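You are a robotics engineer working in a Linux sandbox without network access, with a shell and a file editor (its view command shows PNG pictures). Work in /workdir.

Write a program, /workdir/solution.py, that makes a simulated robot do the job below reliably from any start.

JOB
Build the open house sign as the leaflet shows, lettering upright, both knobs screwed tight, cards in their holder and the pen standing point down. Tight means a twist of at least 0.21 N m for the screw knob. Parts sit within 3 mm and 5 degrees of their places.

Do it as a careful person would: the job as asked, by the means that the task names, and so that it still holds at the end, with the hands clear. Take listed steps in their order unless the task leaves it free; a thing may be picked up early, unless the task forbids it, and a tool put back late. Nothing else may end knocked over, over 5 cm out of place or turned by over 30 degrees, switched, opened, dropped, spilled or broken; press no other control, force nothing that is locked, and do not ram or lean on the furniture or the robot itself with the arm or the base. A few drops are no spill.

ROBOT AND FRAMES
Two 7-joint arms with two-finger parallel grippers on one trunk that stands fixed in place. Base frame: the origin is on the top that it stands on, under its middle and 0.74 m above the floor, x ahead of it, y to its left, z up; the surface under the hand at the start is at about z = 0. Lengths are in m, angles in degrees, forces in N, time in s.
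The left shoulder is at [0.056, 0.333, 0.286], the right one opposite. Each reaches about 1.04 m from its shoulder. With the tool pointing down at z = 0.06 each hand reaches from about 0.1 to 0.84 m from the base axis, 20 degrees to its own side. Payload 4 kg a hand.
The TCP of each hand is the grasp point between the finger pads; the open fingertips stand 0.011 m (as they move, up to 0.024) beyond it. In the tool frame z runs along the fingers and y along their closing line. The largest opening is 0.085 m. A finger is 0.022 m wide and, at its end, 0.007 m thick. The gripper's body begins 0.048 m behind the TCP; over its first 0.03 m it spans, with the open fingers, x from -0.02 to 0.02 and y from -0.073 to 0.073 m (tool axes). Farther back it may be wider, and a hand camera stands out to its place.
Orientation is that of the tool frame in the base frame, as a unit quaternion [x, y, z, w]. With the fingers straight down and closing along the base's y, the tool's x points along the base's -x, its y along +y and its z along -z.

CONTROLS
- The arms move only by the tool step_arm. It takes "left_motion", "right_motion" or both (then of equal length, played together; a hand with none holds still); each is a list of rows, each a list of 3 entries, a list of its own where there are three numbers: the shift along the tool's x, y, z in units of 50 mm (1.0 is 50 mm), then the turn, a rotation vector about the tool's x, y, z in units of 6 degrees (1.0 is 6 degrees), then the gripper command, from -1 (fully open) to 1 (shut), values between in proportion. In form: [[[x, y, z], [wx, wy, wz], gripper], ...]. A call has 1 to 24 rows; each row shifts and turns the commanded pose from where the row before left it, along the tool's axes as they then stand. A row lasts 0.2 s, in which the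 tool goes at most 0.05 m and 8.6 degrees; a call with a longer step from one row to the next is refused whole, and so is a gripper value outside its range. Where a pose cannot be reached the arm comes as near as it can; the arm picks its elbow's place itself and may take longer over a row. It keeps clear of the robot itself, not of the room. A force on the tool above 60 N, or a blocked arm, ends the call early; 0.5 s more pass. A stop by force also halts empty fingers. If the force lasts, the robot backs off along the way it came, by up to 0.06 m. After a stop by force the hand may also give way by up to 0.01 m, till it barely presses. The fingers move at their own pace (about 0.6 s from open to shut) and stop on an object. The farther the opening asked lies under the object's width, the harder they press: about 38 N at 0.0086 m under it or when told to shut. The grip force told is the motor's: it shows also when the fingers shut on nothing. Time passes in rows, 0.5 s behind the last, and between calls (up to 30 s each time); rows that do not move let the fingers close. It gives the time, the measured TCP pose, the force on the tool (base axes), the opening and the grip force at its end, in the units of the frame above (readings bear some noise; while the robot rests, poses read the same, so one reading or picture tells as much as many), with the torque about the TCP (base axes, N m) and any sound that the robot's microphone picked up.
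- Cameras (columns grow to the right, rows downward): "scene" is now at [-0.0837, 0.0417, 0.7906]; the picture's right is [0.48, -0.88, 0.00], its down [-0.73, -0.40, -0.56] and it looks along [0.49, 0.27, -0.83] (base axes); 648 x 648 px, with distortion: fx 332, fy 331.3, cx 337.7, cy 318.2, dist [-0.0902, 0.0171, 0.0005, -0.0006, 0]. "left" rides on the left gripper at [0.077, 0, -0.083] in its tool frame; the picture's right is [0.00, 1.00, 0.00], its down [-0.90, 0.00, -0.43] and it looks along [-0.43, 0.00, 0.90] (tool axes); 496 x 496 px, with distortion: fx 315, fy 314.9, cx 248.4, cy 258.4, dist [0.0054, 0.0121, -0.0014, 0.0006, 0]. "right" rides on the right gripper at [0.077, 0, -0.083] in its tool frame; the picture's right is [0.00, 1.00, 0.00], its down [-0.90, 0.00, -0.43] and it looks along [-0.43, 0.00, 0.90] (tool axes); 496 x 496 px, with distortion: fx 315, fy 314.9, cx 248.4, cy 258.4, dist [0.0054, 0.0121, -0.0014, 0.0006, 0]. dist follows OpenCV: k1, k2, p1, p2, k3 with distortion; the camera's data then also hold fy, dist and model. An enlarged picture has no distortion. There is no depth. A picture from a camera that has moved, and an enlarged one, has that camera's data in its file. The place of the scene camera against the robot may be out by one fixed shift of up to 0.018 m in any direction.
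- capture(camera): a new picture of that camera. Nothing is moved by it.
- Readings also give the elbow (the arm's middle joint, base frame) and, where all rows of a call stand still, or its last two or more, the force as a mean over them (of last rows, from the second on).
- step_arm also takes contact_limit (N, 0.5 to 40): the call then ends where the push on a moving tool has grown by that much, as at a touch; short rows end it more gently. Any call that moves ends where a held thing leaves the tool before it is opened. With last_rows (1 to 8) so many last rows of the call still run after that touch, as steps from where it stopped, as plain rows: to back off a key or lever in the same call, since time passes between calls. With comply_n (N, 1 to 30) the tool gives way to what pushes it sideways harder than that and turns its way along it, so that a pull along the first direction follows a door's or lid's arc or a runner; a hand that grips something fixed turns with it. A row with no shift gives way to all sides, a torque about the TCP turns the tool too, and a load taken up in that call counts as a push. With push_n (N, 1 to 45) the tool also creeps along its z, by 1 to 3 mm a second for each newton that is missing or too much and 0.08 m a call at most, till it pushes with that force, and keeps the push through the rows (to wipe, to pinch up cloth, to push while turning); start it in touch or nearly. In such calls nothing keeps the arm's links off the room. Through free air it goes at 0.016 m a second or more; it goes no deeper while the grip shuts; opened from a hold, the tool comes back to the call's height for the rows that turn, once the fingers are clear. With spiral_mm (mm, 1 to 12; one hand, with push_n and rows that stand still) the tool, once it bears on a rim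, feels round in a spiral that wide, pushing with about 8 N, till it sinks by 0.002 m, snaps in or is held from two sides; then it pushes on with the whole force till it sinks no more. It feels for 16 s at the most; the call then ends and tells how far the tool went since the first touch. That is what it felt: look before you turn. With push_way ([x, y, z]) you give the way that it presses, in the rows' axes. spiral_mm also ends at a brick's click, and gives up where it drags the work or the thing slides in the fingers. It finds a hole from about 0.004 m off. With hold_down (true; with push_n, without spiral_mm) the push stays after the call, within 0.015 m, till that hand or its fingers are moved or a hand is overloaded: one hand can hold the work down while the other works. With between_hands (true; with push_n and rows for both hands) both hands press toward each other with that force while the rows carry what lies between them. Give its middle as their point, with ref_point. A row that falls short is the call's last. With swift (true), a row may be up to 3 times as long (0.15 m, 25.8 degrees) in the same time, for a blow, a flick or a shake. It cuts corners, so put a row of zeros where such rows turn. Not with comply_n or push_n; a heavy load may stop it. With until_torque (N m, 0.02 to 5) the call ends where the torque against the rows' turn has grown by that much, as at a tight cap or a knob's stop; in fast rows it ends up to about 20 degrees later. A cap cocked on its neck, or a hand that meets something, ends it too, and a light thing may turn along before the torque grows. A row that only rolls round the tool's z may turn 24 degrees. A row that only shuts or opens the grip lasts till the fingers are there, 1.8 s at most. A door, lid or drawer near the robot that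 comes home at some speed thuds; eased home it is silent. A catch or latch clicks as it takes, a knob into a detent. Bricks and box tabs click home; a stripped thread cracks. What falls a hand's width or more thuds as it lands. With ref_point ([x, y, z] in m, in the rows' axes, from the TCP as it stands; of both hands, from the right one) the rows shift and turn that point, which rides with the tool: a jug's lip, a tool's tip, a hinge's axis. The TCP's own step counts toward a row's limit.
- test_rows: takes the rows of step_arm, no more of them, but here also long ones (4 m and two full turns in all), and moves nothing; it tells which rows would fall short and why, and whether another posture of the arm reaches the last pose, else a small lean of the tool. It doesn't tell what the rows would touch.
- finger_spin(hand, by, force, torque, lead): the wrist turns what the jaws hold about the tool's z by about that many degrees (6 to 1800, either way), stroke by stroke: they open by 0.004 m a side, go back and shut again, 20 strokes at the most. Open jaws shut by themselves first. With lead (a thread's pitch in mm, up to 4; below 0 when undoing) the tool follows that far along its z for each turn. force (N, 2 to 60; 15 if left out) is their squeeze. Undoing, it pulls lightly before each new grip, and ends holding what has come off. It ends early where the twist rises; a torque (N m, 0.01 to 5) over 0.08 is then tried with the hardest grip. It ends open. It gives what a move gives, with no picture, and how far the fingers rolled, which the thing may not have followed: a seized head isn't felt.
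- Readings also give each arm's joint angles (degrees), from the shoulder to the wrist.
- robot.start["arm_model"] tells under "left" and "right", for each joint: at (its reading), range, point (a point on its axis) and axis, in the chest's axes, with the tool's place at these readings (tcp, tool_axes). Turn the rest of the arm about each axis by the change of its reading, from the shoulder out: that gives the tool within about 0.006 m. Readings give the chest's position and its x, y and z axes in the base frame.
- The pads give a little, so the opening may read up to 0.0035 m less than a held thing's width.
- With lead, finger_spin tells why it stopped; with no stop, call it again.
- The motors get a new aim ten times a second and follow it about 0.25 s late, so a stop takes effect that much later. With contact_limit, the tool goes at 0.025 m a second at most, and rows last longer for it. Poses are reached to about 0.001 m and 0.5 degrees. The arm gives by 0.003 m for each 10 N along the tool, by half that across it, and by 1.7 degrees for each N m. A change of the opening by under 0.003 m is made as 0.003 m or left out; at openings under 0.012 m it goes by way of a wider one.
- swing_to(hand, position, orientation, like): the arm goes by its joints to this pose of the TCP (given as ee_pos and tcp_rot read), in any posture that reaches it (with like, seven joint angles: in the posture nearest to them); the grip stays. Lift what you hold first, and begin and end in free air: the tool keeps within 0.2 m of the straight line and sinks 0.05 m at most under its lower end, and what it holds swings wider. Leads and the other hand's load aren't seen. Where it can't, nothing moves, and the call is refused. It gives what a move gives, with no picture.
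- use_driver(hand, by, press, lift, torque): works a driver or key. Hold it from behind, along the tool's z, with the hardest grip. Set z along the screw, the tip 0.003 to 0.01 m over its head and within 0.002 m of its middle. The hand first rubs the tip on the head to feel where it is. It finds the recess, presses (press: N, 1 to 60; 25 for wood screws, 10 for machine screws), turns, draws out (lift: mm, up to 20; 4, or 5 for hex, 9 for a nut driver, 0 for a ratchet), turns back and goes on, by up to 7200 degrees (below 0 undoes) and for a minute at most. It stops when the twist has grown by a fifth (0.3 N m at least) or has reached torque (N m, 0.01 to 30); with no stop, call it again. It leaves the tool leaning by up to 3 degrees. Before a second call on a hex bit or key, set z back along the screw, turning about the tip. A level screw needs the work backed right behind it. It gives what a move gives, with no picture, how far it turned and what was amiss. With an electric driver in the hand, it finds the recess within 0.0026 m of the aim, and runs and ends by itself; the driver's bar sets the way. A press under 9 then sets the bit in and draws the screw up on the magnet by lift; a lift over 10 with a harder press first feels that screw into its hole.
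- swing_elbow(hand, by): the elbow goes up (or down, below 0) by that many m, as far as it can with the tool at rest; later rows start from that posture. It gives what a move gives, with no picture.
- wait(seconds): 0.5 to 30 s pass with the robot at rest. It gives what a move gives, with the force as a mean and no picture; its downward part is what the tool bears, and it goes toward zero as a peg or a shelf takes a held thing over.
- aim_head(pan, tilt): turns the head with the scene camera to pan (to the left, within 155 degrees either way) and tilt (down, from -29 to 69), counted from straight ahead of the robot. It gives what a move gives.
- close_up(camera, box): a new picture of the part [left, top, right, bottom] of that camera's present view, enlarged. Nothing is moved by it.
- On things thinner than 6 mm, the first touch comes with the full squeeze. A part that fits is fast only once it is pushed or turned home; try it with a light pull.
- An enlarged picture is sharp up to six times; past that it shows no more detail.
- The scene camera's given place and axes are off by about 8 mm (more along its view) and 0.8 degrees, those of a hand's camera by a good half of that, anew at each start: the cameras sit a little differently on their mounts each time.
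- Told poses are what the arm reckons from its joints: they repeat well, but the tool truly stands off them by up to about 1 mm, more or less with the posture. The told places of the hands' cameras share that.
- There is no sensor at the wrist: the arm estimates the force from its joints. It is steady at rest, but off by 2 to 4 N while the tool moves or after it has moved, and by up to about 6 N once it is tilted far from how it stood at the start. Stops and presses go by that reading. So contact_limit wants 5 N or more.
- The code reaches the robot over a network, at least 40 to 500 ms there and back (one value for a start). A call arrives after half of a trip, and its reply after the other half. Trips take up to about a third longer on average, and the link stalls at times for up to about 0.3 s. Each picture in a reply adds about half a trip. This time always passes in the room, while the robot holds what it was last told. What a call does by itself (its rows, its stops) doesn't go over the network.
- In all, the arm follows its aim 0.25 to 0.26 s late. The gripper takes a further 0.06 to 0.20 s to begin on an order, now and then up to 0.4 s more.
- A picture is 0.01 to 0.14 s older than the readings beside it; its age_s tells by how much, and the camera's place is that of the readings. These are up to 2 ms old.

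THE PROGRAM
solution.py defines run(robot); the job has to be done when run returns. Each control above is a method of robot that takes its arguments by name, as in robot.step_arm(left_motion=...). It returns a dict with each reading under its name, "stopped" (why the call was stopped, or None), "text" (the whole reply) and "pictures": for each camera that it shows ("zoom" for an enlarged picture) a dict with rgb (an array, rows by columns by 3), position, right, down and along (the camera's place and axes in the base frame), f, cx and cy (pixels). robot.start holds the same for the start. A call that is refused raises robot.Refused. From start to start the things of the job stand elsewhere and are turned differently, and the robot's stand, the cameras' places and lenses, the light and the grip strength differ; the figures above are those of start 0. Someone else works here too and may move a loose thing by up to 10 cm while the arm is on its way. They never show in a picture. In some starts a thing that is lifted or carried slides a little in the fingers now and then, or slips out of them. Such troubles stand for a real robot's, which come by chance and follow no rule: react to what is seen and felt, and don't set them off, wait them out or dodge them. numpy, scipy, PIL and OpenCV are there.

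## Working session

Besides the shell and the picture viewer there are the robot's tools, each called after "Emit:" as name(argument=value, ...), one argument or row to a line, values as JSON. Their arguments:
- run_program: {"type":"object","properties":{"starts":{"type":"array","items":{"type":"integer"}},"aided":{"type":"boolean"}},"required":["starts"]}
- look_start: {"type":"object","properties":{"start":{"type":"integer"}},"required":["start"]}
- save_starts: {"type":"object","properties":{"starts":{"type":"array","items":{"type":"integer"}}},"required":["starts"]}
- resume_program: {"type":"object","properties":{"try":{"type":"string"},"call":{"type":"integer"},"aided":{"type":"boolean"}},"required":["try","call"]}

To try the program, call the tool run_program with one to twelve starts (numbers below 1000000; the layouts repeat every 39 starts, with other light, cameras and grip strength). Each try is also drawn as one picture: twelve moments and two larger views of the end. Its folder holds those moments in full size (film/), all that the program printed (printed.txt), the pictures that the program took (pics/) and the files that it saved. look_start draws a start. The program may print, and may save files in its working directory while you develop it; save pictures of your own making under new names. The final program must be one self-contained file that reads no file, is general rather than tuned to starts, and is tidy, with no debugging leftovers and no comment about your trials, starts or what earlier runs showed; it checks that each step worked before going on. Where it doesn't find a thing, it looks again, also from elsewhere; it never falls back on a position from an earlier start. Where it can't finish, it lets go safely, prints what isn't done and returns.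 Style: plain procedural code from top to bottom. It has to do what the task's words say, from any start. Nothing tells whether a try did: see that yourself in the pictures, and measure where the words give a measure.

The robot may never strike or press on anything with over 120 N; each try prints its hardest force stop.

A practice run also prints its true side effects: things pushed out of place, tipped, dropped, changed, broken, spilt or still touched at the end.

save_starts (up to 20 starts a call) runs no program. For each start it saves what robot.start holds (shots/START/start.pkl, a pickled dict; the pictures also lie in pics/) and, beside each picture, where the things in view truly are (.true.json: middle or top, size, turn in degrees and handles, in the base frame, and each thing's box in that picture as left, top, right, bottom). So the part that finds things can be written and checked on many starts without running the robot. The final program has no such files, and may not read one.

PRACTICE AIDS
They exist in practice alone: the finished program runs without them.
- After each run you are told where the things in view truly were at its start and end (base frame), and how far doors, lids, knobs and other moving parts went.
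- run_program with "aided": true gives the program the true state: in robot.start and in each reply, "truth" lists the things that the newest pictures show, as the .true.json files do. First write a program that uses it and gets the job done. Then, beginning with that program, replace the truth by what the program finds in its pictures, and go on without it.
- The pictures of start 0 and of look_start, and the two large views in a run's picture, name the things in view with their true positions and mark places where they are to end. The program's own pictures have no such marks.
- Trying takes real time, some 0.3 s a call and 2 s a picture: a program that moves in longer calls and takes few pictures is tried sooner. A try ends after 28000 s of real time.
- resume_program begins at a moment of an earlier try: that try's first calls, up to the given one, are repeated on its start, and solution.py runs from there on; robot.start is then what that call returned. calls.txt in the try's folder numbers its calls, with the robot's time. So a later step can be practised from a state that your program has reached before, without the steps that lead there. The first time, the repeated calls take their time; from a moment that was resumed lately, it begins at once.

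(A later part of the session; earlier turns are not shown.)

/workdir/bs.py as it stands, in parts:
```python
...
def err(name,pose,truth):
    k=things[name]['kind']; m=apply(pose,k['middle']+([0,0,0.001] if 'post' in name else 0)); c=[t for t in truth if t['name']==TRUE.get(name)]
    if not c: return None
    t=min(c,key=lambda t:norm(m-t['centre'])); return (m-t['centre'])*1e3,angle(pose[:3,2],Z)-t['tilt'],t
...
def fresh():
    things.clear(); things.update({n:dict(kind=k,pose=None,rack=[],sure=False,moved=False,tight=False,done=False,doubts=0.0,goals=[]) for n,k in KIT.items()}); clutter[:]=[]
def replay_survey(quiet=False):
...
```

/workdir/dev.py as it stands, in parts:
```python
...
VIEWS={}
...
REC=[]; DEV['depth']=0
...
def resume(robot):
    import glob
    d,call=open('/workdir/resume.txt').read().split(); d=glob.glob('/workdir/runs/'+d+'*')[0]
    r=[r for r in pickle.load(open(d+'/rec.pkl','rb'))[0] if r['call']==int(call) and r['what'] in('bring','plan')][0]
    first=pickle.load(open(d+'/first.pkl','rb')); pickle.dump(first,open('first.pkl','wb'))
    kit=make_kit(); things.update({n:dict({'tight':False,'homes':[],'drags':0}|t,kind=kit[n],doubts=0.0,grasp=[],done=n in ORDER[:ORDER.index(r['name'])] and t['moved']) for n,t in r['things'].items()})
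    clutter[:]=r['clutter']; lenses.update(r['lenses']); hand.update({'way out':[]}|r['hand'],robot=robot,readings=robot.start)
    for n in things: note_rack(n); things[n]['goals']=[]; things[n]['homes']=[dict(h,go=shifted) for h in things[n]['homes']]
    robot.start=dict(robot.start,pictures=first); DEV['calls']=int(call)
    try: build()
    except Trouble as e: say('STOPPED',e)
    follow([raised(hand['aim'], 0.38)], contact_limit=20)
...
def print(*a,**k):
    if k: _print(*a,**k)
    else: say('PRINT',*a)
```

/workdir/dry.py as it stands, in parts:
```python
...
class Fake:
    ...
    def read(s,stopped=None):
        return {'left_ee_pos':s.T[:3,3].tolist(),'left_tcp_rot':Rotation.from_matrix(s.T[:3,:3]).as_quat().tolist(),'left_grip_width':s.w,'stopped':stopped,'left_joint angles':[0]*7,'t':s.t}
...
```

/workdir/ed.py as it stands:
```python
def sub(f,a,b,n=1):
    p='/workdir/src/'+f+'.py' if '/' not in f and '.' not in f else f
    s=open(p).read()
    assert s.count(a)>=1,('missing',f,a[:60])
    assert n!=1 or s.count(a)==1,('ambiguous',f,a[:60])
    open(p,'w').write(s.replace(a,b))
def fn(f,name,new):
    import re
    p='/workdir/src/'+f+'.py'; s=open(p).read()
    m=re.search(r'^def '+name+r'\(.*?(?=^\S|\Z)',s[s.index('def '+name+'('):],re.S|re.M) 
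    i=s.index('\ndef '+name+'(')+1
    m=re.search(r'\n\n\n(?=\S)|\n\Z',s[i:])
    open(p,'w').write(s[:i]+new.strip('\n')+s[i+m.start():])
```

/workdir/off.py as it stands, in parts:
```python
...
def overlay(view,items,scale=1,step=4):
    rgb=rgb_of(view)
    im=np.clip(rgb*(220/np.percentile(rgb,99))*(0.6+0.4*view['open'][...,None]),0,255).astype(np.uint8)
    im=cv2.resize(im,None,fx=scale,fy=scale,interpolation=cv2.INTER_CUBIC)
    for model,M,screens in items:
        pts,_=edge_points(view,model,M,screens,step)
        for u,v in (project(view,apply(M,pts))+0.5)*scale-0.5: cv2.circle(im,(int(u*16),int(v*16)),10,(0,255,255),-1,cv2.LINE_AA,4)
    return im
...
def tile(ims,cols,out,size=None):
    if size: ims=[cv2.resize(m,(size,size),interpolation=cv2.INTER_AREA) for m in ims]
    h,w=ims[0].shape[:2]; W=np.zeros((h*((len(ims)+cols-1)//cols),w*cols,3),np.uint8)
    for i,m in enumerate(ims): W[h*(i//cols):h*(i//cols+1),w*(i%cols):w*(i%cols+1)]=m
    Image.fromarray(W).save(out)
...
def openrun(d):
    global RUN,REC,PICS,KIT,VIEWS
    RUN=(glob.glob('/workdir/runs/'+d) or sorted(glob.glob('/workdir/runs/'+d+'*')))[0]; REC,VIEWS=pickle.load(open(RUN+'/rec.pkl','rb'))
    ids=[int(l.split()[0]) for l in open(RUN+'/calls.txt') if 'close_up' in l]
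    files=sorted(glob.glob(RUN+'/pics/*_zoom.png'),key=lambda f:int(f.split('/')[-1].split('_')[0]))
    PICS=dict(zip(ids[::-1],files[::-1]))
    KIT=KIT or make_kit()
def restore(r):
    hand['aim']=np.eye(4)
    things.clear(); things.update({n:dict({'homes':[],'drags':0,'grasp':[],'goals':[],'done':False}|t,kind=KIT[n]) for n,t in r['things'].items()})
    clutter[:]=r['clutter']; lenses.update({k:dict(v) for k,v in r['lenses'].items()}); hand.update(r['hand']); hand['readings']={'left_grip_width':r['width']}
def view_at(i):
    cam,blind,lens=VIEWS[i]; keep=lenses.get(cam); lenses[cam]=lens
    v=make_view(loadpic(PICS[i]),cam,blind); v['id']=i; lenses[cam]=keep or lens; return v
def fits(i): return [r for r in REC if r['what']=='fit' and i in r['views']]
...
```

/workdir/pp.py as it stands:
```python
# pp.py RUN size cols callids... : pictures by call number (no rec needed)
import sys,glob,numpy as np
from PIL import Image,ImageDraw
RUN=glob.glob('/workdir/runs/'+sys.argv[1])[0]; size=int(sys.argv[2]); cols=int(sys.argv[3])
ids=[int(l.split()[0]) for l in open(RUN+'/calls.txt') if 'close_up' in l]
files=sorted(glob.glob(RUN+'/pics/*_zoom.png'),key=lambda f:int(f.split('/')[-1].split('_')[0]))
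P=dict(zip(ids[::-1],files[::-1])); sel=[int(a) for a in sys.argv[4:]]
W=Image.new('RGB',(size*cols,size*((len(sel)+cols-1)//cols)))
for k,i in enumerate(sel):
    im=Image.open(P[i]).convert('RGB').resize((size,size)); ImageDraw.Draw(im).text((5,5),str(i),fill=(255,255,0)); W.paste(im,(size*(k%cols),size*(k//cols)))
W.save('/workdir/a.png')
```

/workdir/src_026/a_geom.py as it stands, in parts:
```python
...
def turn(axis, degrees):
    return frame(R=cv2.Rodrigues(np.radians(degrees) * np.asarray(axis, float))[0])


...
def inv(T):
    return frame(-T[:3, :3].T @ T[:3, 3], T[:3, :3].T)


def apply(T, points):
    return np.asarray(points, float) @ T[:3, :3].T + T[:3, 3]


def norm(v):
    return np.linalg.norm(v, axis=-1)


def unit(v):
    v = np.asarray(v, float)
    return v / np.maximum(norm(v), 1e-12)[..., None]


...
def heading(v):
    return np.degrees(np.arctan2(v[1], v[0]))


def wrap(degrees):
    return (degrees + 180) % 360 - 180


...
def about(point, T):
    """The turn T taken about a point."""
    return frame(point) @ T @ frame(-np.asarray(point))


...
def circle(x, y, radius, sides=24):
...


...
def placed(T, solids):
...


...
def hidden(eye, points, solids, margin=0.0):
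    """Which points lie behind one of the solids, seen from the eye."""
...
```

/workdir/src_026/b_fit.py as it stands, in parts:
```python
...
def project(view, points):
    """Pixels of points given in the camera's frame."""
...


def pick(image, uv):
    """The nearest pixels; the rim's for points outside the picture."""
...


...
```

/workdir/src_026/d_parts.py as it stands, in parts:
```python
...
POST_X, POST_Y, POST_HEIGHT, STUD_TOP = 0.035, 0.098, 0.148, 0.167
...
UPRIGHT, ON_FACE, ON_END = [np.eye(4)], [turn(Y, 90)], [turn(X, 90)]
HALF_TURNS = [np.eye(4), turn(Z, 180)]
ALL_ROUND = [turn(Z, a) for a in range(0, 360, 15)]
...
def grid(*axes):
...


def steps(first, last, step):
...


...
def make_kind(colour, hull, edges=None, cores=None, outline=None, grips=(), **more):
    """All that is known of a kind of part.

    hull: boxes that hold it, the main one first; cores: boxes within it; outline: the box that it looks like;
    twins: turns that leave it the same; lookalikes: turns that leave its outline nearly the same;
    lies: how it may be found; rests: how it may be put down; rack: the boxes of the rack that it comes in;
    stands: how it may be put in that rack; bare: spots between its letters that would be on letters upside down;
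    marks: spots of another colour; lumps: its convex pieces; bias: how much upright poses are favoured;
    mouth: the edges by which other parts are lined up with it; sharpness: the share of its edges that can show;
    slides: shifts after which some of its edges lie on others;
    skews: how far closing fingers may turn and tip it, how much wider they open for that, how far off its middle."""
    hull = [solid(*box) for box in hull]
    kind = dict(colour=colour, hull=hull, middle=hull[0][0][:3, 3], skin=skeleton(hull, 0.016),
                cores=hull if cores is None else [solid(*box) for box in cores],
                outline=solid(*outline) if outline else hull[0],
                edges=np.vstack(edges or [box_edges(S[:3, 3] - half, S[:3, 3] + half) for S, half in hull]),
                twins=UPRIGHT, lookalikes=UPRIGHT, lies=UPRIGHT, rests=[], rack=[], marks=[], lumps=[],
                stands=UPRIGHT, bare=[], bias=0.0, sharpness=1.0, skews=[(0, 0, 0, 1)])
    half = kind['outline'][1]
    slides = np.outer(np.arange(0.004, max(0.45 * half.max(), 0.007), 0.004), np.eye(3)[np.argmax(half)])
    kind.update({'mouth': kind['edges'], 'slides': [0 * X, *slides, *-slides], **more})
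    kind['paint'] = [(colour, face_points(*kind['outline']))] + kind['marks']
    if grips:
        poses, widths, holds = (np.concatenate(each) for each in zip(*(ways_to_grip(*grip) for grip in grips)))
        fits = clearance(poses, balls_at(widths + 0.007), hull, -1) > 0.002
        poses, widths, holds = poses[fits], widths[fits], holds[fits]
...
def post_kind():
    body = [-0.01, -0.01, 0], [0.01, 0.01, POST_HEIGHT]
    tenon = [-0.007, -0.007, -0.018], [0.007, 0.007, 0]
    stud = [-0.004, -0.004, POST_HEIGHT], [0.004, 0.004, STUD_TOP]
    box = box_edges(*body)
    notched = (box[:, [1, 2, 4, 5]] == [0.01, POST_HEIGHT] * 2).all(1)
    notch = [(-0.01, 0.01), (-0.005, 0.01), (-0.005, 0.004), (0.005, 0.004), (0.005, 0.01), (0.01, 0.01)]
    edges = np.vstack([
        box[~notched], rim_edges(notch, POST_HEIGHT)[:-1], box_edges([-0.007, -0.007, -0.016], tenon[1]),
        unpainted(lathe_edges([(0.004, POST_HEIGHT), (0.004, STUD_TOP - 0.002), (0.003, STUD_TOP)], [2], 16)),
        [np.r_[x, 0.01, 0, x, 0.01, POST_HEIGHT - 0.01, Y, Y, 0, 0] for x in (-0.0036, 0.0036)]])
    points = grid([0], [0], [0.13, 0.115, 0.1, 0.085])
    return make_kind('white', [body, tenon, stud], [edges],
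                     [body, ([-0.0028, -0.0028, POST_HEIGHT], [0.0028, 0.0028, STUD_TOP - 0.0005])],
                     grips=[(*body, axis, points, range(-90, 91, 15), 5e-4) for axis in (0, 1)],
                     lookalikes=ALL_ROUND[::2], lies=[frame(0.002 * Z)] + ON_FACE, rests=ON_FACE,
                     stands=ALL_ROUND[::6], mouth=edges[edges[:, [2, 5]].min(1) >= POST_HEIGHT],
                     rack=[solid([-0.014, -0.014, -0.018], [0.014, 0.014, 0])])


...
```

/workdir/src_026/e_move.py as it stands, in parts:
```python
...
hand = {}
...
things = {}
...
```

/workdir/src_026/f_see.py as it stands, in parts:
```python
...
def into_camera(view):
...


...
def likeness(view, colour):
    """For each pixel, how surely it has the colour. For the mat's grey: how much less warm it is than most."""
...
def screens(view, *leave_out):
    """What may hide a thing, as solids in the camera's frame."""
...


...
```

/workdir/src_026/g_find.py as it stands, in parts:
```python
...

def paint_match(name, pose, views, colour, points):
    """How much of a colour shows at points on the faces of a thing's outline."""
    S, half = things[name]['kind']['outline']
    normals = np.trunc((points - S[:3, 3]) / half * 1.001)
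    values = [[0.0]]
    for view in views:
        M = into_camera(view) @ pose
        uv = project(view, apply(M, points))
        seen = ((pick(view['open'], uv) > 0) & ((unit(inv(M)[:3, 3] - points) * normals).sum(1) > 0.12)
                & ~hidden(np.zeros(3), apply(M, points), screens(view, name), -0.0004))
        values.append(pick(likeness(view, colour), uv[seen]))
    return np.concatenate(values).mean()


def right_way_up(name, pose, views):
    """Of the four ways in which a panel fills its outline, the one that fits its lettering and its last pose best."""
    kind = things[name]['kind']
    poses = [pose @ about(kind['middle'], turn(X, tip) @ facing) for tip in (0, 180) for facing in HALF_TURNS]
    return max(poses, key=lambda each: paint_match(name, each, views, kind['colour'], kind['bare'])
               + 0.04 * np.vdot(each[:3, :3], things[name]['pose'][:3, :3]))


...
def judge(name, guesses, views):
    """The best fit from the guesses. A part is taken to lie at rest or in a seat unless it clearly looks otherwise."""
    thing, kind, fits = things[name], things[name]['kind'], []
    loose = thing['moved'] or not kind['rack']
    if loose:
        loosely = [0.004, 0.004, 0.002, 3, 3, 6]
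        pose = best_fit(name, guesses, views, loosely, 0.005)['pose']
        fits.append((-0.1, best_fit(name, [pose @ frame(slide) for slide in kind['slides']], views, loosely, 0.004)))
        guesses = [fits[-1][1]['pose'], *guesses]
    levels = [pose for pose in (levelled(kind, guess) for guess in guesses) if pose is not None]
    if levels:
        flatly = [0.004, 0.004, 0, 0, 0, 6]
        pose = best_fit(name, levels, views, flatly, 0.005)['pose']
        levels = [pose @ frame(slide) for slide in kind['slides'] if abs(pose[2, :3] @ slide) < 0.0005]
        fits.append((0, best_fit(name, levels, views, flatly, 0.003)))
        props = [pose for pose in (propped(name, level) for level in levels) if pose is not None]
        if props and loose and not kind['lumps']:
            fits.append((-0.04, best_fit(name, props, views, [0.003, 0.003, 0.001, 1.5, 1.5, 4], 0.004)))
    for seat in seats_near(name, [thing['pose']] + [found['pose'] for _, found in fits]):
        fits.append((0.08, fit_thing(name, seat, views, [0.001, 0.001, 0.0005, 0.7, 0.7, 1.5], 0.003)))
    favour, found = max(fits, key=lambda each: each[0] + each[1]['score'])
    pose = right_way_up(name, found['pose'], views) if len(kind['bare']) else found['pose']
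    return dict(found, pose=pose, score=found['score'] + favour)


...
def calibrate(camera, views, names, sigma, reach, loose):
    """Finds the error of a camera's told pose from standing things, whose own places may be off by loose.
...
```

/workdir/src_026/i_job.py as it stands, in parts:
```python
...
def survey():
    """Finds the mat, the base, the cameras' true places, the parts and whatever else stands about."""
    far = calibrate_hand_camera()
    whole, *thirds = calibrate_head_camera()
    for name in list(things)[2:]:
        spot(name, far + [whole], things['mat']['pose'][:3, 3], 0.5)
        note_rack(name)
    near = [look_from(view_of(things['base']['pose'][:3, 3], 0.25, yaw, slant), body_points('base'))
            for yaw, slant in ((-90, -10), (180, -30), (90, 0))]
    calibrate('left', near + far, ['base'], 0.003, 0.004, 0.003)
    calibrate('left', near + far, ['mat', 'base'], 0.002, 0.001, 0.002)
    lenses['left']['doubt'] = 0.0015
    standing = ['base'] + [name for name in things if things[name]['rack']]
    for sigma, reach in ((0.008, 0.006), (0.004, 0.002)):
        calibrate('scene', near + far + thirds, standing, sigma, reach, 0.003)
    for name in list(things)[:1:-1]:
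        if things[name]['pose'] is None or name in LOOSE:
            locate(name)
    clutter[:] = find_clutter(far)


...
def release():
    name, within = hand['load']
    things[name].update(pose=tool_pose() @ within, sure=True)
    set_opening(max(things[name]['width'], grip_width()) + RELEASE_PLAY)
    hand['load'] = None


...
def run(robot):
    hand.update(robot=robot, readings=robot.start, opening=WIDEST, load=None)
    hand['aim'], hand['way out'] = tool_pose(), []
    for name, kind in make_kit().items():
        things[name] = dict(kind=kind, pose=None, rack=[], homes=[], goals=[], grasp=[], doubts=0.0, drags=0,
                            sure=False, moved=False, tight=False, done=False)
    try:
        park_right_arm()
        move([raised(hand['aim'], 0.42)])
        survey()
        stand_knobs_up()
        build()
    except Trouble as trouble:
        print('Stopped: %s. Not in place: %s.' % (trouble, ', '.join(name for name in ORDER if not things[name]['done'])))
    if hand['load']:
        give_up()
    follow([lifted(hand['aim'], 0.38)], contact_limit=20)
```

```bash
cd /workdir && python - <<'EOF'
from ed import *
fn('g_find','paint_match','''
def on_faces(name, pose, view, points, squarely):
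    """The pixels of points on the faces of a thing's outline, and which of them show, at least so squarely."""
    kind, M = things[name]['kind'], into_camera(view) @ pose
    S, half = kind['outline']
    normals = np.trunc((points - S[:3, 3]) / half * 1.001)
    uv = project(view, apply(M, points))
    seen = (pick(view['open'], uv) > 0) & ((unit(inv(M)[:3, 3] - points) * normals).sum(1) > squarely)
    return uv, seen & ~hidden(np.zeros(3), apply(M, points), screens(view, name) + placed(M, kind['hull'][1:]), -0.0004)


def paint_match(name, pose, views, colour, points):
    """How much of a colour shows at points on the faces of a thing's outline."""
    values = [[0.0]]
    for view in views:
        uv, seen = on_faces(name, pose, view, points, 0.12)
        values.append(pick(likeness(view, colour), uv[seen]))
    return np.concatenate(values).mean()


def groove_match(name, pose, views):
    """How clearly a groove shows where a post in this pose has it; below zero where plain wood shows there."""
    evidence = 0.0
    for view in views:
        for points in things[name]['kind']['groove']:
            uv, seen = on_faces(name, pose, view, points, 0.3)
            left, middle, right = pick(view['tint'], uv)[:, 2].reshape(3, -1)
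            contrast = np.abs(middle - np.clip(middle, np.minimum(left, right), np.maximum(left, right)))
            seen = seen.reshape(3, -1).all(0) & (norm(np.ptp(uv.reshape(3, -1, 2), axis=0)) > 6)
            evidence += np.mean(seen * np.minimum(contrast / 0.1 - 1, 1))
    return evidence
''')
fn('g_find','right_way_up','''
def right_way_round(name, pose, views):
    """Of the ways in which a panel or post fills its outline, the one that fits its lettering or groove best.

    A panel keeps to its last pose unless it has been lost since."""
    thing, kind = things[name], things[name]['kind']
    if len(kind['bare']):
        poses = [pose @ about(kind['middle'], turn(X, tip) @ facing) for tip in (0, 180) for facing in HALF_TURNS]
        merits = [paint_match(name, each, views, kind['colour'], kind['bare']) for each in poses]
    else:
        poses = [pose @ T for T in ALL_ROUND[::6 if kind['groove'] else 24]]
        merits = [groove_match(name, each, views) for each in poses]
    kept = [np.vdot(each[:3, :3], thing['pose'][:3, :3]) * (0.04 if thing['lost'] else 0.3) for each in poses]
    return poses[np.argmax(np.add(merits, kept))]
''')
sub('g_find',"""    pose = right_way_up(name, found['pose'], views) if len(kind['bare']) else found['pose']
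    return dict(found, pose=pose, score=found['score'] + favour)""","""    return dict(found, pose=right_way_round(name, found['pose'], views), score=found['score'] + favour)""")
sub('d_parts',"stands=UPRIGHT, bare=[], bias","stands=UPRIGHT, bare=[], groove=[], bias")
sub('d_parts',"""    marks: spots of another colour;""","""    groove: rows of spots beside, in and beside it; marks: spots of another colour;
   """)
sub('d_parts',"""                     stands=ALL_ROUND[::6], mouth""","""                     groove=[grid([-0.0072, 0, 0.0072], [0.01], steps(0.02, 0.13, 0.01)),
                             grid([-0.0075, 0, 0.0075], [0.006, 0.007, 0.008], [POST_HEIGHT])],
                     stands=ALL_ROUND[::6], mouth""")
sub('i_job',"sure=False, moved=False, tight","sure=False, moved=False, lost=False, tight")
sub('i_job',"""        hand['load'] = None
    elif thing['grasp']""","""        hand['load'], thing['lost'] = None, True
    elif thing['grasp']""")
sub('i_job',"""    calibrate('left', near + far, ['base'], 0.003, 0.004, 0.003)
""","""    for sigma, reach in ((0.006, 0.016), (0.005, 0.008), (0.002, 0.004)):
        calibrate('left', near + far, ['base'], sigma, reach, 0.003)
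""")
sub('off.py',"{'homes':[],'drags':0,","{'homes':[],'drags':0,'lost':False,")
sub('bs.py',"moved=False,tight","moved=False,lost=False,tight")
sub('dev.py',"{'tight':False,","{'tight':False,'lost':False,")
EOF
sed -n '/^def make_kind/,/^    hull = /p' src/d_parts.py
cat > t10.py <<'EOF'
# groove evidence on recorded post events
__name__='x'; exec(open('/workdir/bs.py').read())
openrun(sys.argv[1]); groups={}
for r in REC:
    if r['what']=='fit' and 'post' in r['name'] and r['views'][0]>sorted(VIEWS)[9] and len(r['views'])<4 and r['axes'] is None: groups.setdefault(tuple(r['views']),[]).append(r)
out=[]
for ids,rs in groups.items():
    r=max(rs,key=lambda r:r['result']['score']); name=r['name']; restore(r); views=[view_at(i) for i in ids]; pose=r['result']['pose']
    e=err(name,pose,r['truth'])
    if e is None or norm(e[0])>4 or pose[2,2]<.9: continue
    k=int(round(wrap(e[2]['yaw']-heading(pose[:3,1]))/90)); pose=pose@turn(Z,90*k)
    m=np.array([groove_match(name,pose@T,views) for T in ALL_ROUND[::6]])
    out.append('%d:%d %s%s'%(ids[0],len(ids),' '.join('%.1f'%x for x in m),' BAD' if m[0]<m[1:].max()+0.5 else ''))
print(RUN[-11:],' | '.join(out))
EOF
./bs.sh t10.py $(ls runs | grep -E '^024_')
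```

```text
def make_kind(colour, hull, edges=None, cores=None, outline=None, grips=(), **more):
    """All that is known of a kind of part.

    hull: boxes that hold it, the main one first; cores: boxes within it; outline: the box that it looks like;
    twins: turns that leave it the same; lookalikes: turns that leave its outline nearly the same;
    lies: how it may be found; rests: how it may be put down; rack: the boxes of the rack that it comes in;
    stands: how it may be put in that rack; bare: spots between its letters that would be on letters upside down;
    groove: rows of spots beside, in and beside it; marks: spots of another colour;
    lumps: its convex pieces; bias: how much upright poses are favoured;
    mouth: the edges by which other parts are lined up with it; sharpness: the share of its edges that can show;
    slides: shifts after which some of its edges lie on others;
    skews: how far closing fingers may turn and tip it, how much wider they open for that, how far off its middle."""
    hull = [solid(*box) for box in hull]
024_start40 
/024_start0 143:3 3.0 -0.6 -0.6 -2.9 | 150:1 1.3 -0.6 0.0 -1.0 | 169:2 1.3 -1.5 -1.2 -1.0 | 175:3 1.0 -2.9 0.4 -0.8 | 182:1 1.0 -1.4 -0.5 0.0 | 202:2 2.7 -1.3 1.0 0.0
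024_start41 212:3 2.2 -1.9 -2.7 -2.6 | 220:1 1.3 -0.9 0.0 -1.0 | 239:2 1.3 -2.3 -0.9 -0.6 | 244:3 1.0 -2.9 1.1 -0.6 BAD | 251:1 1.0 -1.3 1.0 0.0 BAD | 270:2 3.0 -1.3 0.5 -1.8
024_start51 178:3 1.0 -2.2 1.0 -0.3 BAD | 186:1 0.0 -0.8 0.5 -0.6 BAD | 205:2 2.0 -0.9 0.5 -2.3 | 210:3 2.3 -1.3 -1.8 -1.9 | 218:1 1.0 0.0 -0.5 -1.3 | 237:2 1.0 -1.1 -0.8 -0.7
024_start54 145:3 2.9 -0.5 -1.0 -2.4 | 153:1 1.3 -0.8 0.0 -0.8 | 172:2 1.3 -2.7 -1.6 -1.0 | 177:3 1.0 -1.9 2.0 -0.8 BAD | 184:1 1.0 -1.3 0.2 0.0 | 203:2 1.0 -0.7 1.0 0.0 BAD
024_start55 237:3 3.0 -0.5 -0.6 -2.1 | 245:1 1.4 -0.5 0.0 -0.8 | 264:2 1.4 -1.9 -1.3 -0.9 | 269:3 1.0 -1.7 0.7 -0.8 BAD | 276:1 1.0 -1.3 -0.7 0.0 | 295:2 3.0 -0.9 0.6 0.0
024_start59 146:3 1.0 -2.0 2.0 -0.9 BAD | 154:1 0.0 -1.0 0.6 -0.8 BAD | 173:2 0.0 -1.0 0.6 -0.8 BAD | 178:3 3.0 -0.3 -0.6 -2.6 | 185:1 1.0 0.0 -0.3 -1.4 | 205:2 1.0 -1.5 -2.3 -1.4
024_start64 174:3 2.8 -0.6 -0.5 -2.5 | 181:1 1.0 0.0 -0.5 -1.2 | 201:2 1.0 -1.7 -1.0 -1.1 | 206:3 1.0 -2.7 0.8 -0.8 BAD | 214:1 0.0 -1.0 0.7 -0.8 BAD | 233:2 0.0 -1.0 0.8 -1.0 BAD
024_start66 292:3 1.0 -3.0 1.0 -0.6 BAD | 299:1 1.0 -1.3 1.0 0.0 BAD | 318:2 1.0 -1.4 0.7 0.0 BAD | 324:3 2.9 -0.5 -0.7 -3.0 | 331:1 1.3 -0.9 0.0 -1.0 | 350:2 1.3 -2.0 -1.0 -0.8
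024_start67 159:3 1.0 -2.7 -0.4 -0.5 | 166:1 1.0 -1.3 -0.8 0.0 | 185:2 2.8 -1.2 0.7 -1.2 | 190:3 3.0 -1.8 -1.9 -2.5 | 197:1 1.5 -0.6 0.0 -0.9 | 216:2 1.5 -2.2 -0.7 -0.8
/024_start7 
024_start72 144:3 2.8 -0.4 -0.7 -2.7 | 152:1 1.2 -0.8 0.0 -1.0 | 171:2 1.2 -2.4 -1.3 -1.0 | 176:3 3.0 -2.0 2.0 -0.8 | 183:1 1.0 -1.2 0.4 0.0 | 201:2 2.4 -1.2 1.0 -0.9
```

```bash
cd /workdir && cat > t11.py <<'EOF'
__name__='x'; exec(open('/workdir/bs.py').read())
ims=[]
for a in sys.argv[1:]:
    d,*ids=a.split(':'); openrun(d)
    for i in map(int,ids):
        r=max(fits(i),key=lambda r:r['result']['score']); name=r['name']; restore(r); v=view_at(i); pose=r['result']['pose']
        im=overlay(v,[],2)
        for T in ALL_ROUND[::6]:
            for pts in things[name]['kind']['groove']:
                uv,seen=on_faces(name,pose@T,v,pts,0.3)
                for (u,w) in (uv[seen]+.5)*2: cv2.circle(im,(int(u),int(w)),2,(255,0,0),-1)
        ims.append(im)
tile(ims,4,'a.png',500)
EOF
python t11.py 024_start59:146:149:154:173 024_start66:292:299:318:331
```

```text
Traceback (most recent call last):
  File "/workdir/t11.py", line 6, in <module>
    r=max(fits(i),key=lambda r:r['result']['score']); name=r['name']; restore(r); v=view_at(i); pose=r['result']['pose']
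ValueError: max() iterable argument is empty
```

View /workdir/a.png

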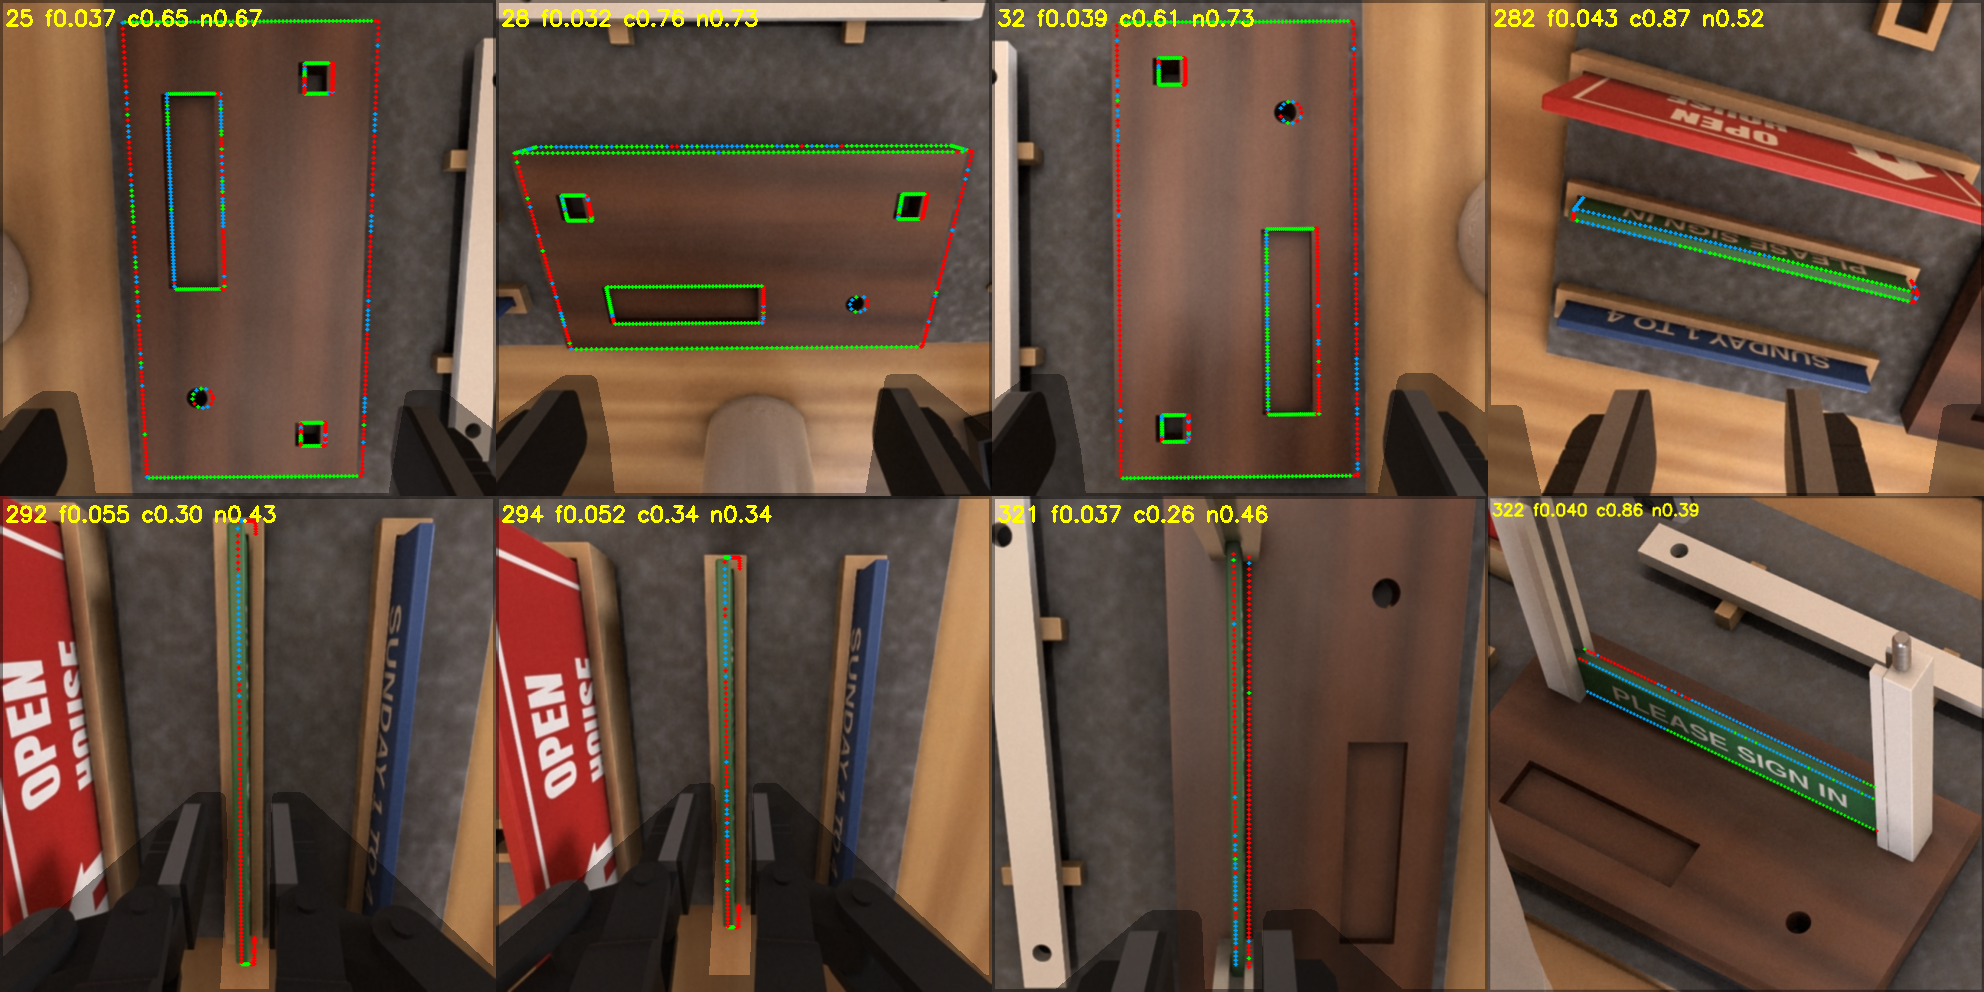

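```bash
cd /workdir && python t11.py 024_start59:146:154:173:174 024_start66:292:299:318:331 && echo done
```

```text
done
```

View /workdir/a.png

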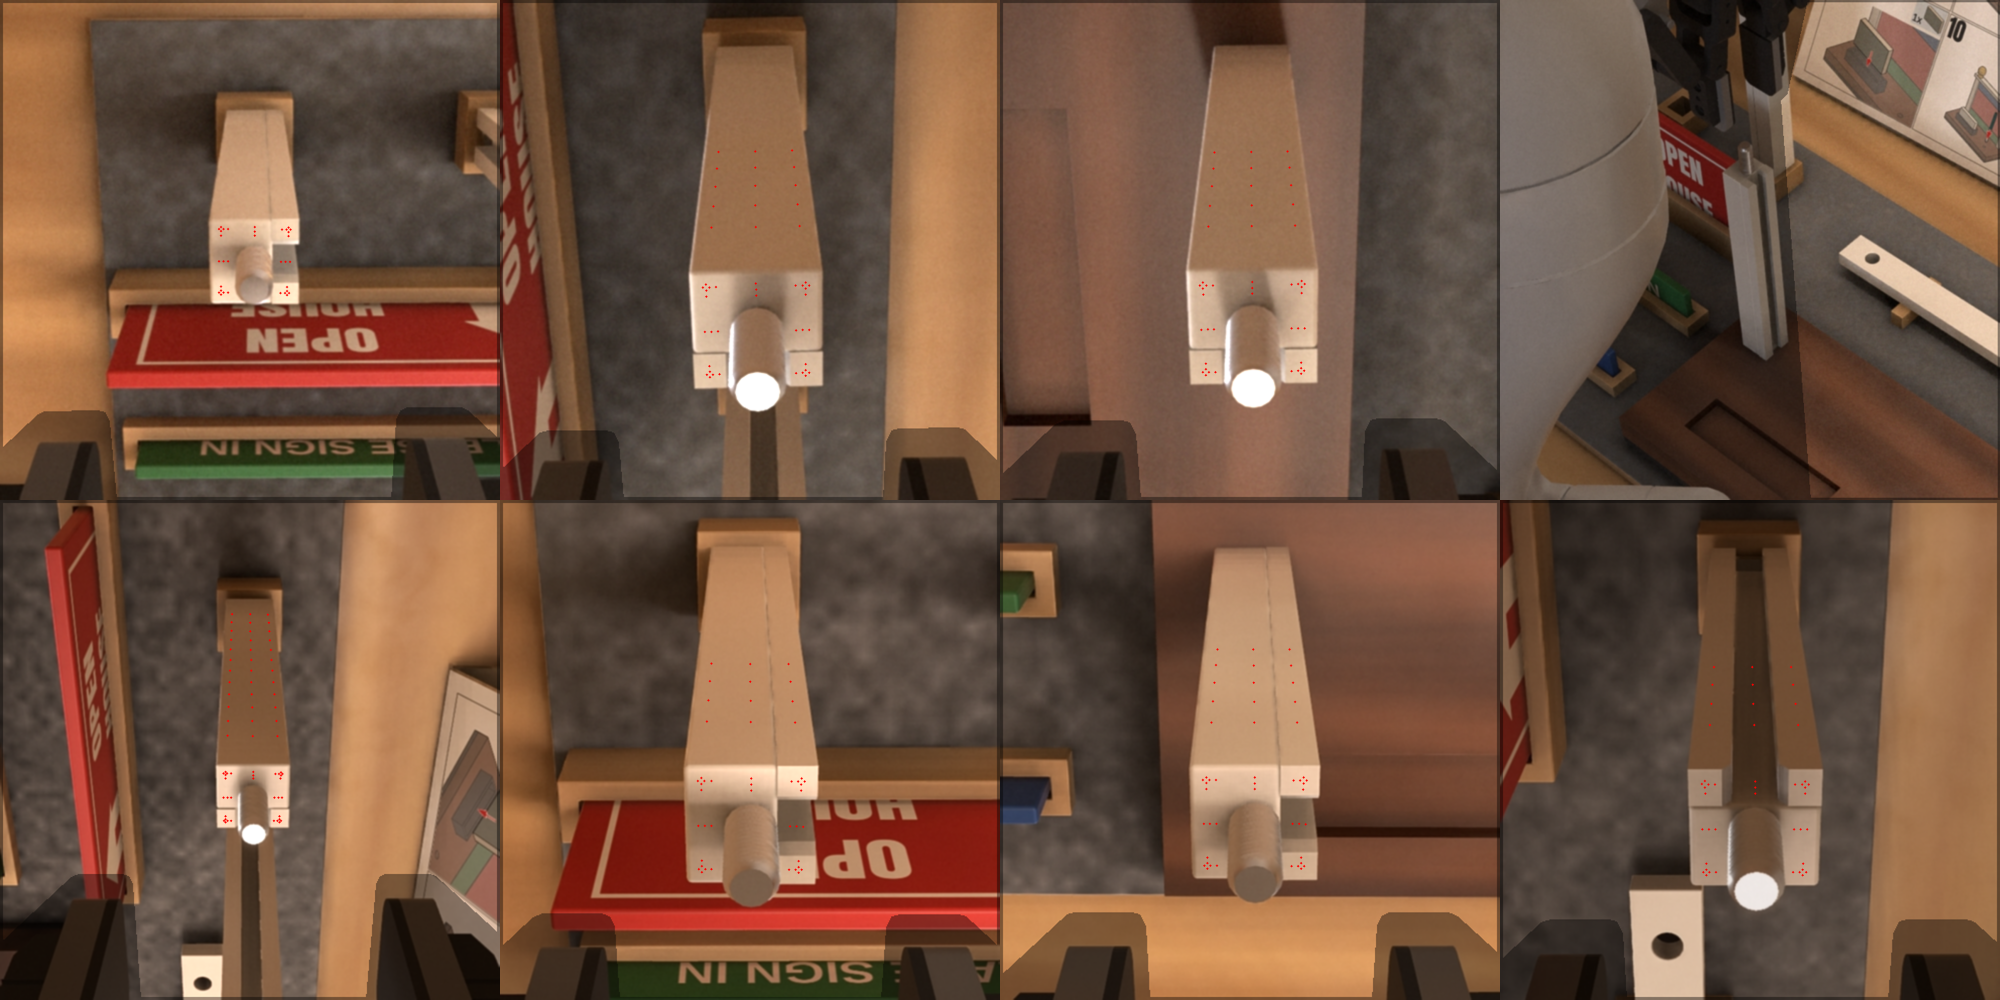

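```bash
cd /workdir && cat > t10.py <<'EOF'
# groove evidence on recorded post events
__name__='x'; exec(open('/workdir/bs.py').read())
D=[]
for d in [d[5:] for d in sorted(glob.glob('runs/02[134]_*'))]:
    try: openrun(d)
    except Exception: continue
    groups={}
    for r in REC:
        if r['what']=='fit' and 'post' in r['name'] and r['views'][0]>sorted(VIEWS)[9] and len(r['views'])<4 and r['axes'] is None: groups.setdefault(tuple(r['views']),[]).append(r)
    for ids,rs in groups.items():
        r=max(rs,key=lambda r:r['result'].get('score',r['result']['share'])); name=r['name']; restore(r); pose=r['result']['pose']
        e=err(name,pose,r['truth'])
        if e is None or norm(e[0])>2.5 or pose[2,2]<.9: continue
        k=int(round(wrap(e[2]['yaw']-heading(pose[:3,1]))/90)); pose=pose@turn(Z,90*k)
        for i in ids:
            v=view_at(i)
            for q,T in enumerate(ALL_ROUND[::6]):
                for f,xs,ys,zs in((0,np.arange(-9,9.1,0.5)*1e-3,[0.01],steps(0.02,0.13,0.01)),(1,np.arange(-9,9.1,0.5)*1e-3,[0.006,0.007,0.008,0.009],[POST_HEIGHT])):
                    pts=grid(xs,ys,zs); uv,seen=on_faces(name,pose@T,v,pts,0.2)
                    sq=(unit(inv(into_camera(v)@pose@T)[:3,3]-pts)@(Z if f else Y)).reshape(len(xs),-1)[18]
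                    D.append(dict(run=d,ids=ids,i=i,cam=v['camera'],q=q,f=f,t=pick(v['tint'],uv).reshape(len(xs),-1,3),seen=seen.reshape(len(xs),-1),px=norm(np.ptp(uv.reshape(len(xs),-1,2),axis=0)),sq=sq))
pickle.dump(D,open('/tmp/groove.pkl','wb')); print(len(D))
EOF
python t10.py; cat > t12.py <<'EOF'
import pickle,numpy as np
np.set_printoptions(precision=2,suppress=True,linewidth=200)
D=pickle.load(open('/tmp/groove.pkl','rb'))
ix=lambda x:int(round((x+9)*2))
def feats(d):
    t=d['t'][...,2]; s=d['seen'][[ix(-7.5),ix(0),ix(7.5)]].all(0)&(d['px']>8)
    l,m,r=t[ix(-7.5)],t[ix(0)],t[ix(7.5)]
    c=np.abs(m-np.clip(m,np.minimum(l,r),np.maximum(l,r)))
    st=np.abs(t[3:]-t[:-3]); step=np.minimum(st[ix(-7):ix(-3)].max(0),st[ix(1.5):ix(5.5)].max(0))
    return s,c,step
for f in(0,1):
  for cam in('left','scene'):
    for nm,k in(('contrast',1),('step',2)):
        for g in(1,0):
            v=[np.median(feats(d)[k][feats(d)[0]]) for d in D if d['f']==f and d['cam']==cam and (d['q']==0)==g and feats(d)[0].sum()>1]
            if v: print('side top'.split()[f],cam,nm,'groove' if g else 'plain ',len(v),np.percentile(v,[0,2,10,50,90,98,100]))
EOF
python t12.py
```

```text
1824
side left contrast groove 35 [0.5  0.51 0.53 0.59 0.64 0.65 0.65]
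side left contrast plain  123 [0.   0.   0.   0.   0.   0.01 0.02]
side left step groove 35 [0.3  0.31 0.34 0.45 0.57 0.59 0.6 ]
side left step plain  123 [0.01 0.01 0.01 0.01 0.03 0.03 0.04]
side scene contrast groove 15 [0.39 0.46 0.67 0.79 0.9  0.93 0.94]
side scene contrast plain  71 [0.   0.   0.   0.   0.   0.01 0.04]
side scene step groove 15 [0.17 0.21 0.33 0.44 0.66 0.67 0.67]
side scene step plain  71 [0.   0.   0.01 0.01 0.02 0.03 0.16]
top left contrast groove 105 [0.4  0.44 0.48 0.76 1.03 1.19 1.27]
top left contrast plain  284 [0.   0.   0.   0.01 0.24 0.41 0.6 ]
top left step groove 105 [0.2  0.24 0.26 0.41 0.57 0.61 0.72]
top left step plain  284 [0.01 0.01 0.02 0.03 0.13 0.22 0.35]
top scene contrast groove 15 [0.02 0.03 0.11 0.34 0.59 0.67 0.7 ]
top scene contrast plain  70 [0.   0.   0.   0.03 0.08 0.17 0.31]
top scene step groove 15 [0.13 0.13 0.15 0.2  0.26 0.27 0.27]
top scene step plain  70 [0.01 0.01 0.02 0.04 0.06 0.25 0.3 ]
```

```bash
cd /workdir && python - <<'EOF'
from ed import *
sub('g_find',"on_faces(name, pose, view, points, 0.3)","on_faces(name, pose, view, points, 0.2)")
sub('g_find',"axis=0)) > 6)","axis=0)) > 7)")
sub('g_find',"np.minimum(contrast / 0.1 - 1, 1)","np.minimum(contrast / 0.3 - 1, 1)")
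sub('d_parts',"[0.006, 0.007, 0.008], [POST","[0.007, 0.008, 0.009], [POST")
EOF
cat >> t12.py <<'EOF'
E={}
for d in D:
    s,c,_=feats(d)
    if d['f']: s,c=s[1:],c[1:]
    E.setdefault((d['run'],d['ids']),np.zeros(4))[d['q']]+=np.mean(s*np.minimum(c/0.3-1,1))
for n in(1,2,3):
    m=sorted((v[0]-v[1:].max(),k,v) for k,v in E.items() if len(k[1])==n); print(n,len(m),np.percentile([x[0] for x in m],[0,5,20,50,100])); print(m[:3])
EOF
python t12.py | tail -6
```

```text
1 28 [0.25 0.33 0.66 0.93 1.98]
[(np.float64(0.253561407327652), ('024_start0', (182,)), array([ 0.25, -2.  , -0.93,  0.  ])), (np.float64(0.30712878704071045), ('024_start67', (166,)), array([ 0.31, -1.97, -0.97,  0.  ])), (np.float64(0.3625011742115021), ('024_start55', (276,)), array([ 0.36, -2.  , -0.93,  0.  ]))]
2 70 [-0.03  0.    0.64  1.76  3.47]
[(np.float64(-0.033638715744018555), ('023_start7', (161, 162)), array([ 0.  , -1.65,  0.03,  0.  ])), (np.float64(0.0), ('021_start0', (111, 112)), array([ 0.  , -1.5 , -1.22,  0.  ])), (np.float64(0.0), ('021_start6', (182, 183)), array([ 0.  , -2.  , -0.48,  0.  ]))]
3 20 [1.   1.28 1.57 3.03 5.73]
[(np.float64(0.9954504370689392), ('024_start54', (177, 180, 181)), array([ 0.74, -2.5 , -0.25, -0.97])), (np.float64(1.2949881553649902), ('024_start51', (178, 181, 182)), array([ 0.63, -2.85, -1.56, -0.66])), (np.float64(1.3609365820884705), ('024_start55', (269, 272, 273)), array([ 0.38, -2.55, -1.77, -0.98]))]
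```

```bash
cd /workdir && grep " 407.5 " runs/026_start90/log.txt | cut -c1-200; ./lg 026_start90 240 330 | cut -c1-200 | head -40;  python pp.py 026_start90 496 4 207 208 228 229 && echo ok
```

```text
229 407.5    fit green strip pic 228 n 1 sh 0.87 p 0.89 (0.3246 0.5945 0.0239 y90.3 t0.9) err[-0.4  0.5  0.9] T[y-90 t0] 
229 407.5    fit green strip pic 228 n 21 sh 0.87 p 0.89 (0.3245 0.5945 0.0239 y90.3 t1.1) err[-0.5  0.5  0.9] T[y-90 t0] 
229 407.5    fit green strip pic 228 n 2 sh 0.87 p 0.90 (0.3248 0.5946 0.0230 y90.3 t0.0) err[-0.2  0.6  0. ] T[y-90 t0] 
229 407.5    fit green strip pic 228 n 21 sh 0.87 p 0.90 (0.3248 0.5946 0.0230 y90.3 t0.0) err[-0.2  0.6  0. ] T[y-90 t0] 
229 407.5    fit green strip pic 228 n 21 sh 0.79 p 0.75 (0.3237 0.6347 0.0360 y90.3 t0.8) err[-1.3 40.7 13. ] T[y-90 t0] 
243 434.8 grip 0.000 -> 0.0060 26.0
250 442.6 fit green strip pic 249 n 1 sh 0.58 p 0.81 (0.3300 0.3435 0.2313 y89.7 t0.5) err[-0. 4.5 1.3] T[y-90 t1] amiss 0.24
250 442.6 load moved [-0.3 0.2 -1.2 0.1 -0. 0.3] host shift [ 0. 0.2 -0. 0. -0. -0. ] w 0.006
256 454.4 fit green strip pic 255 n 1 sh 0.80 p 0.71 (0.3297 0.3378 0.1828 y90.2 t10.4) err[-0.3 -2.2 1.8] T[y-90 t10] 
256 454.4 load moved [ 5.9 -0. -0.9 -0.5 -9.9 -0.2] host shift [0. 0. 0. 0. 0. 0.] w 0.006
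256 454.4 lowered short 167.0 feel [0. 0. 0.] off [-0.05 1.07] (0.330 0.344 0.207 lean 9 cam -90) F [-1.4, 1.5, 5.8]
260 461.6 fit green strip pic 259 n 1 sh 0.57 p 0.81 (0.3295 0.3423 0.2286 y90.4 t10.4) err[-0.5 2.3 2.6] T[y-90 t10] amiss 0.24
260 461.6 load moved [-0.1 0.1 0.6 0. -0.2 -0.1] host shift [-0.3 0.1 -0.1 0. 0. -0. ] w 0.006
260 461.6 TROUBLE in put : the green strip has slid too far in the fingers
262 469.3 PRINT the green strip has slid too far in the fingers; trying again
263 470.5 PRINT the green strip cannot be put down as it is held; trying again
264 471.8 PRINT the green strip cannot be put down as it is held; trying again
265 473.0 PRINT the green strip cannot be put down as it is held; trying again
266 474.2 PRINT the green strip cannot be put down as it is held; trying again
267 475.4 PRINT the green strip cannot be put down as it is held; trying again
268 476.6 PRINT the green strip cannot be put down as it is held; trying again
269 477.9 PRINT the green strip cannot be put down as it is held; trying again
270 479.1 PRINT the green strip cannot be put down as it is held; trying again
271 480.3 PRINT the green strip cannot be put down as it is held; trying again
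272 481.5 PRINT the green strip cannot be put down as it is held; trying again
272 481.5 TROUBLE in bring : the green strip is not in its place
272 481.5 PRINT Stopped: the green strip is not in its place. Not in place: green strip, red panel, blue strip, rail, first knob, second knob, holder, cards, pen.
274 482.7 stop: step_arm contact F [-2.9, -1.5, 1.2] w 0.006
276 492.4 grip 0.015 -> 0.0148 0.0
ok
```

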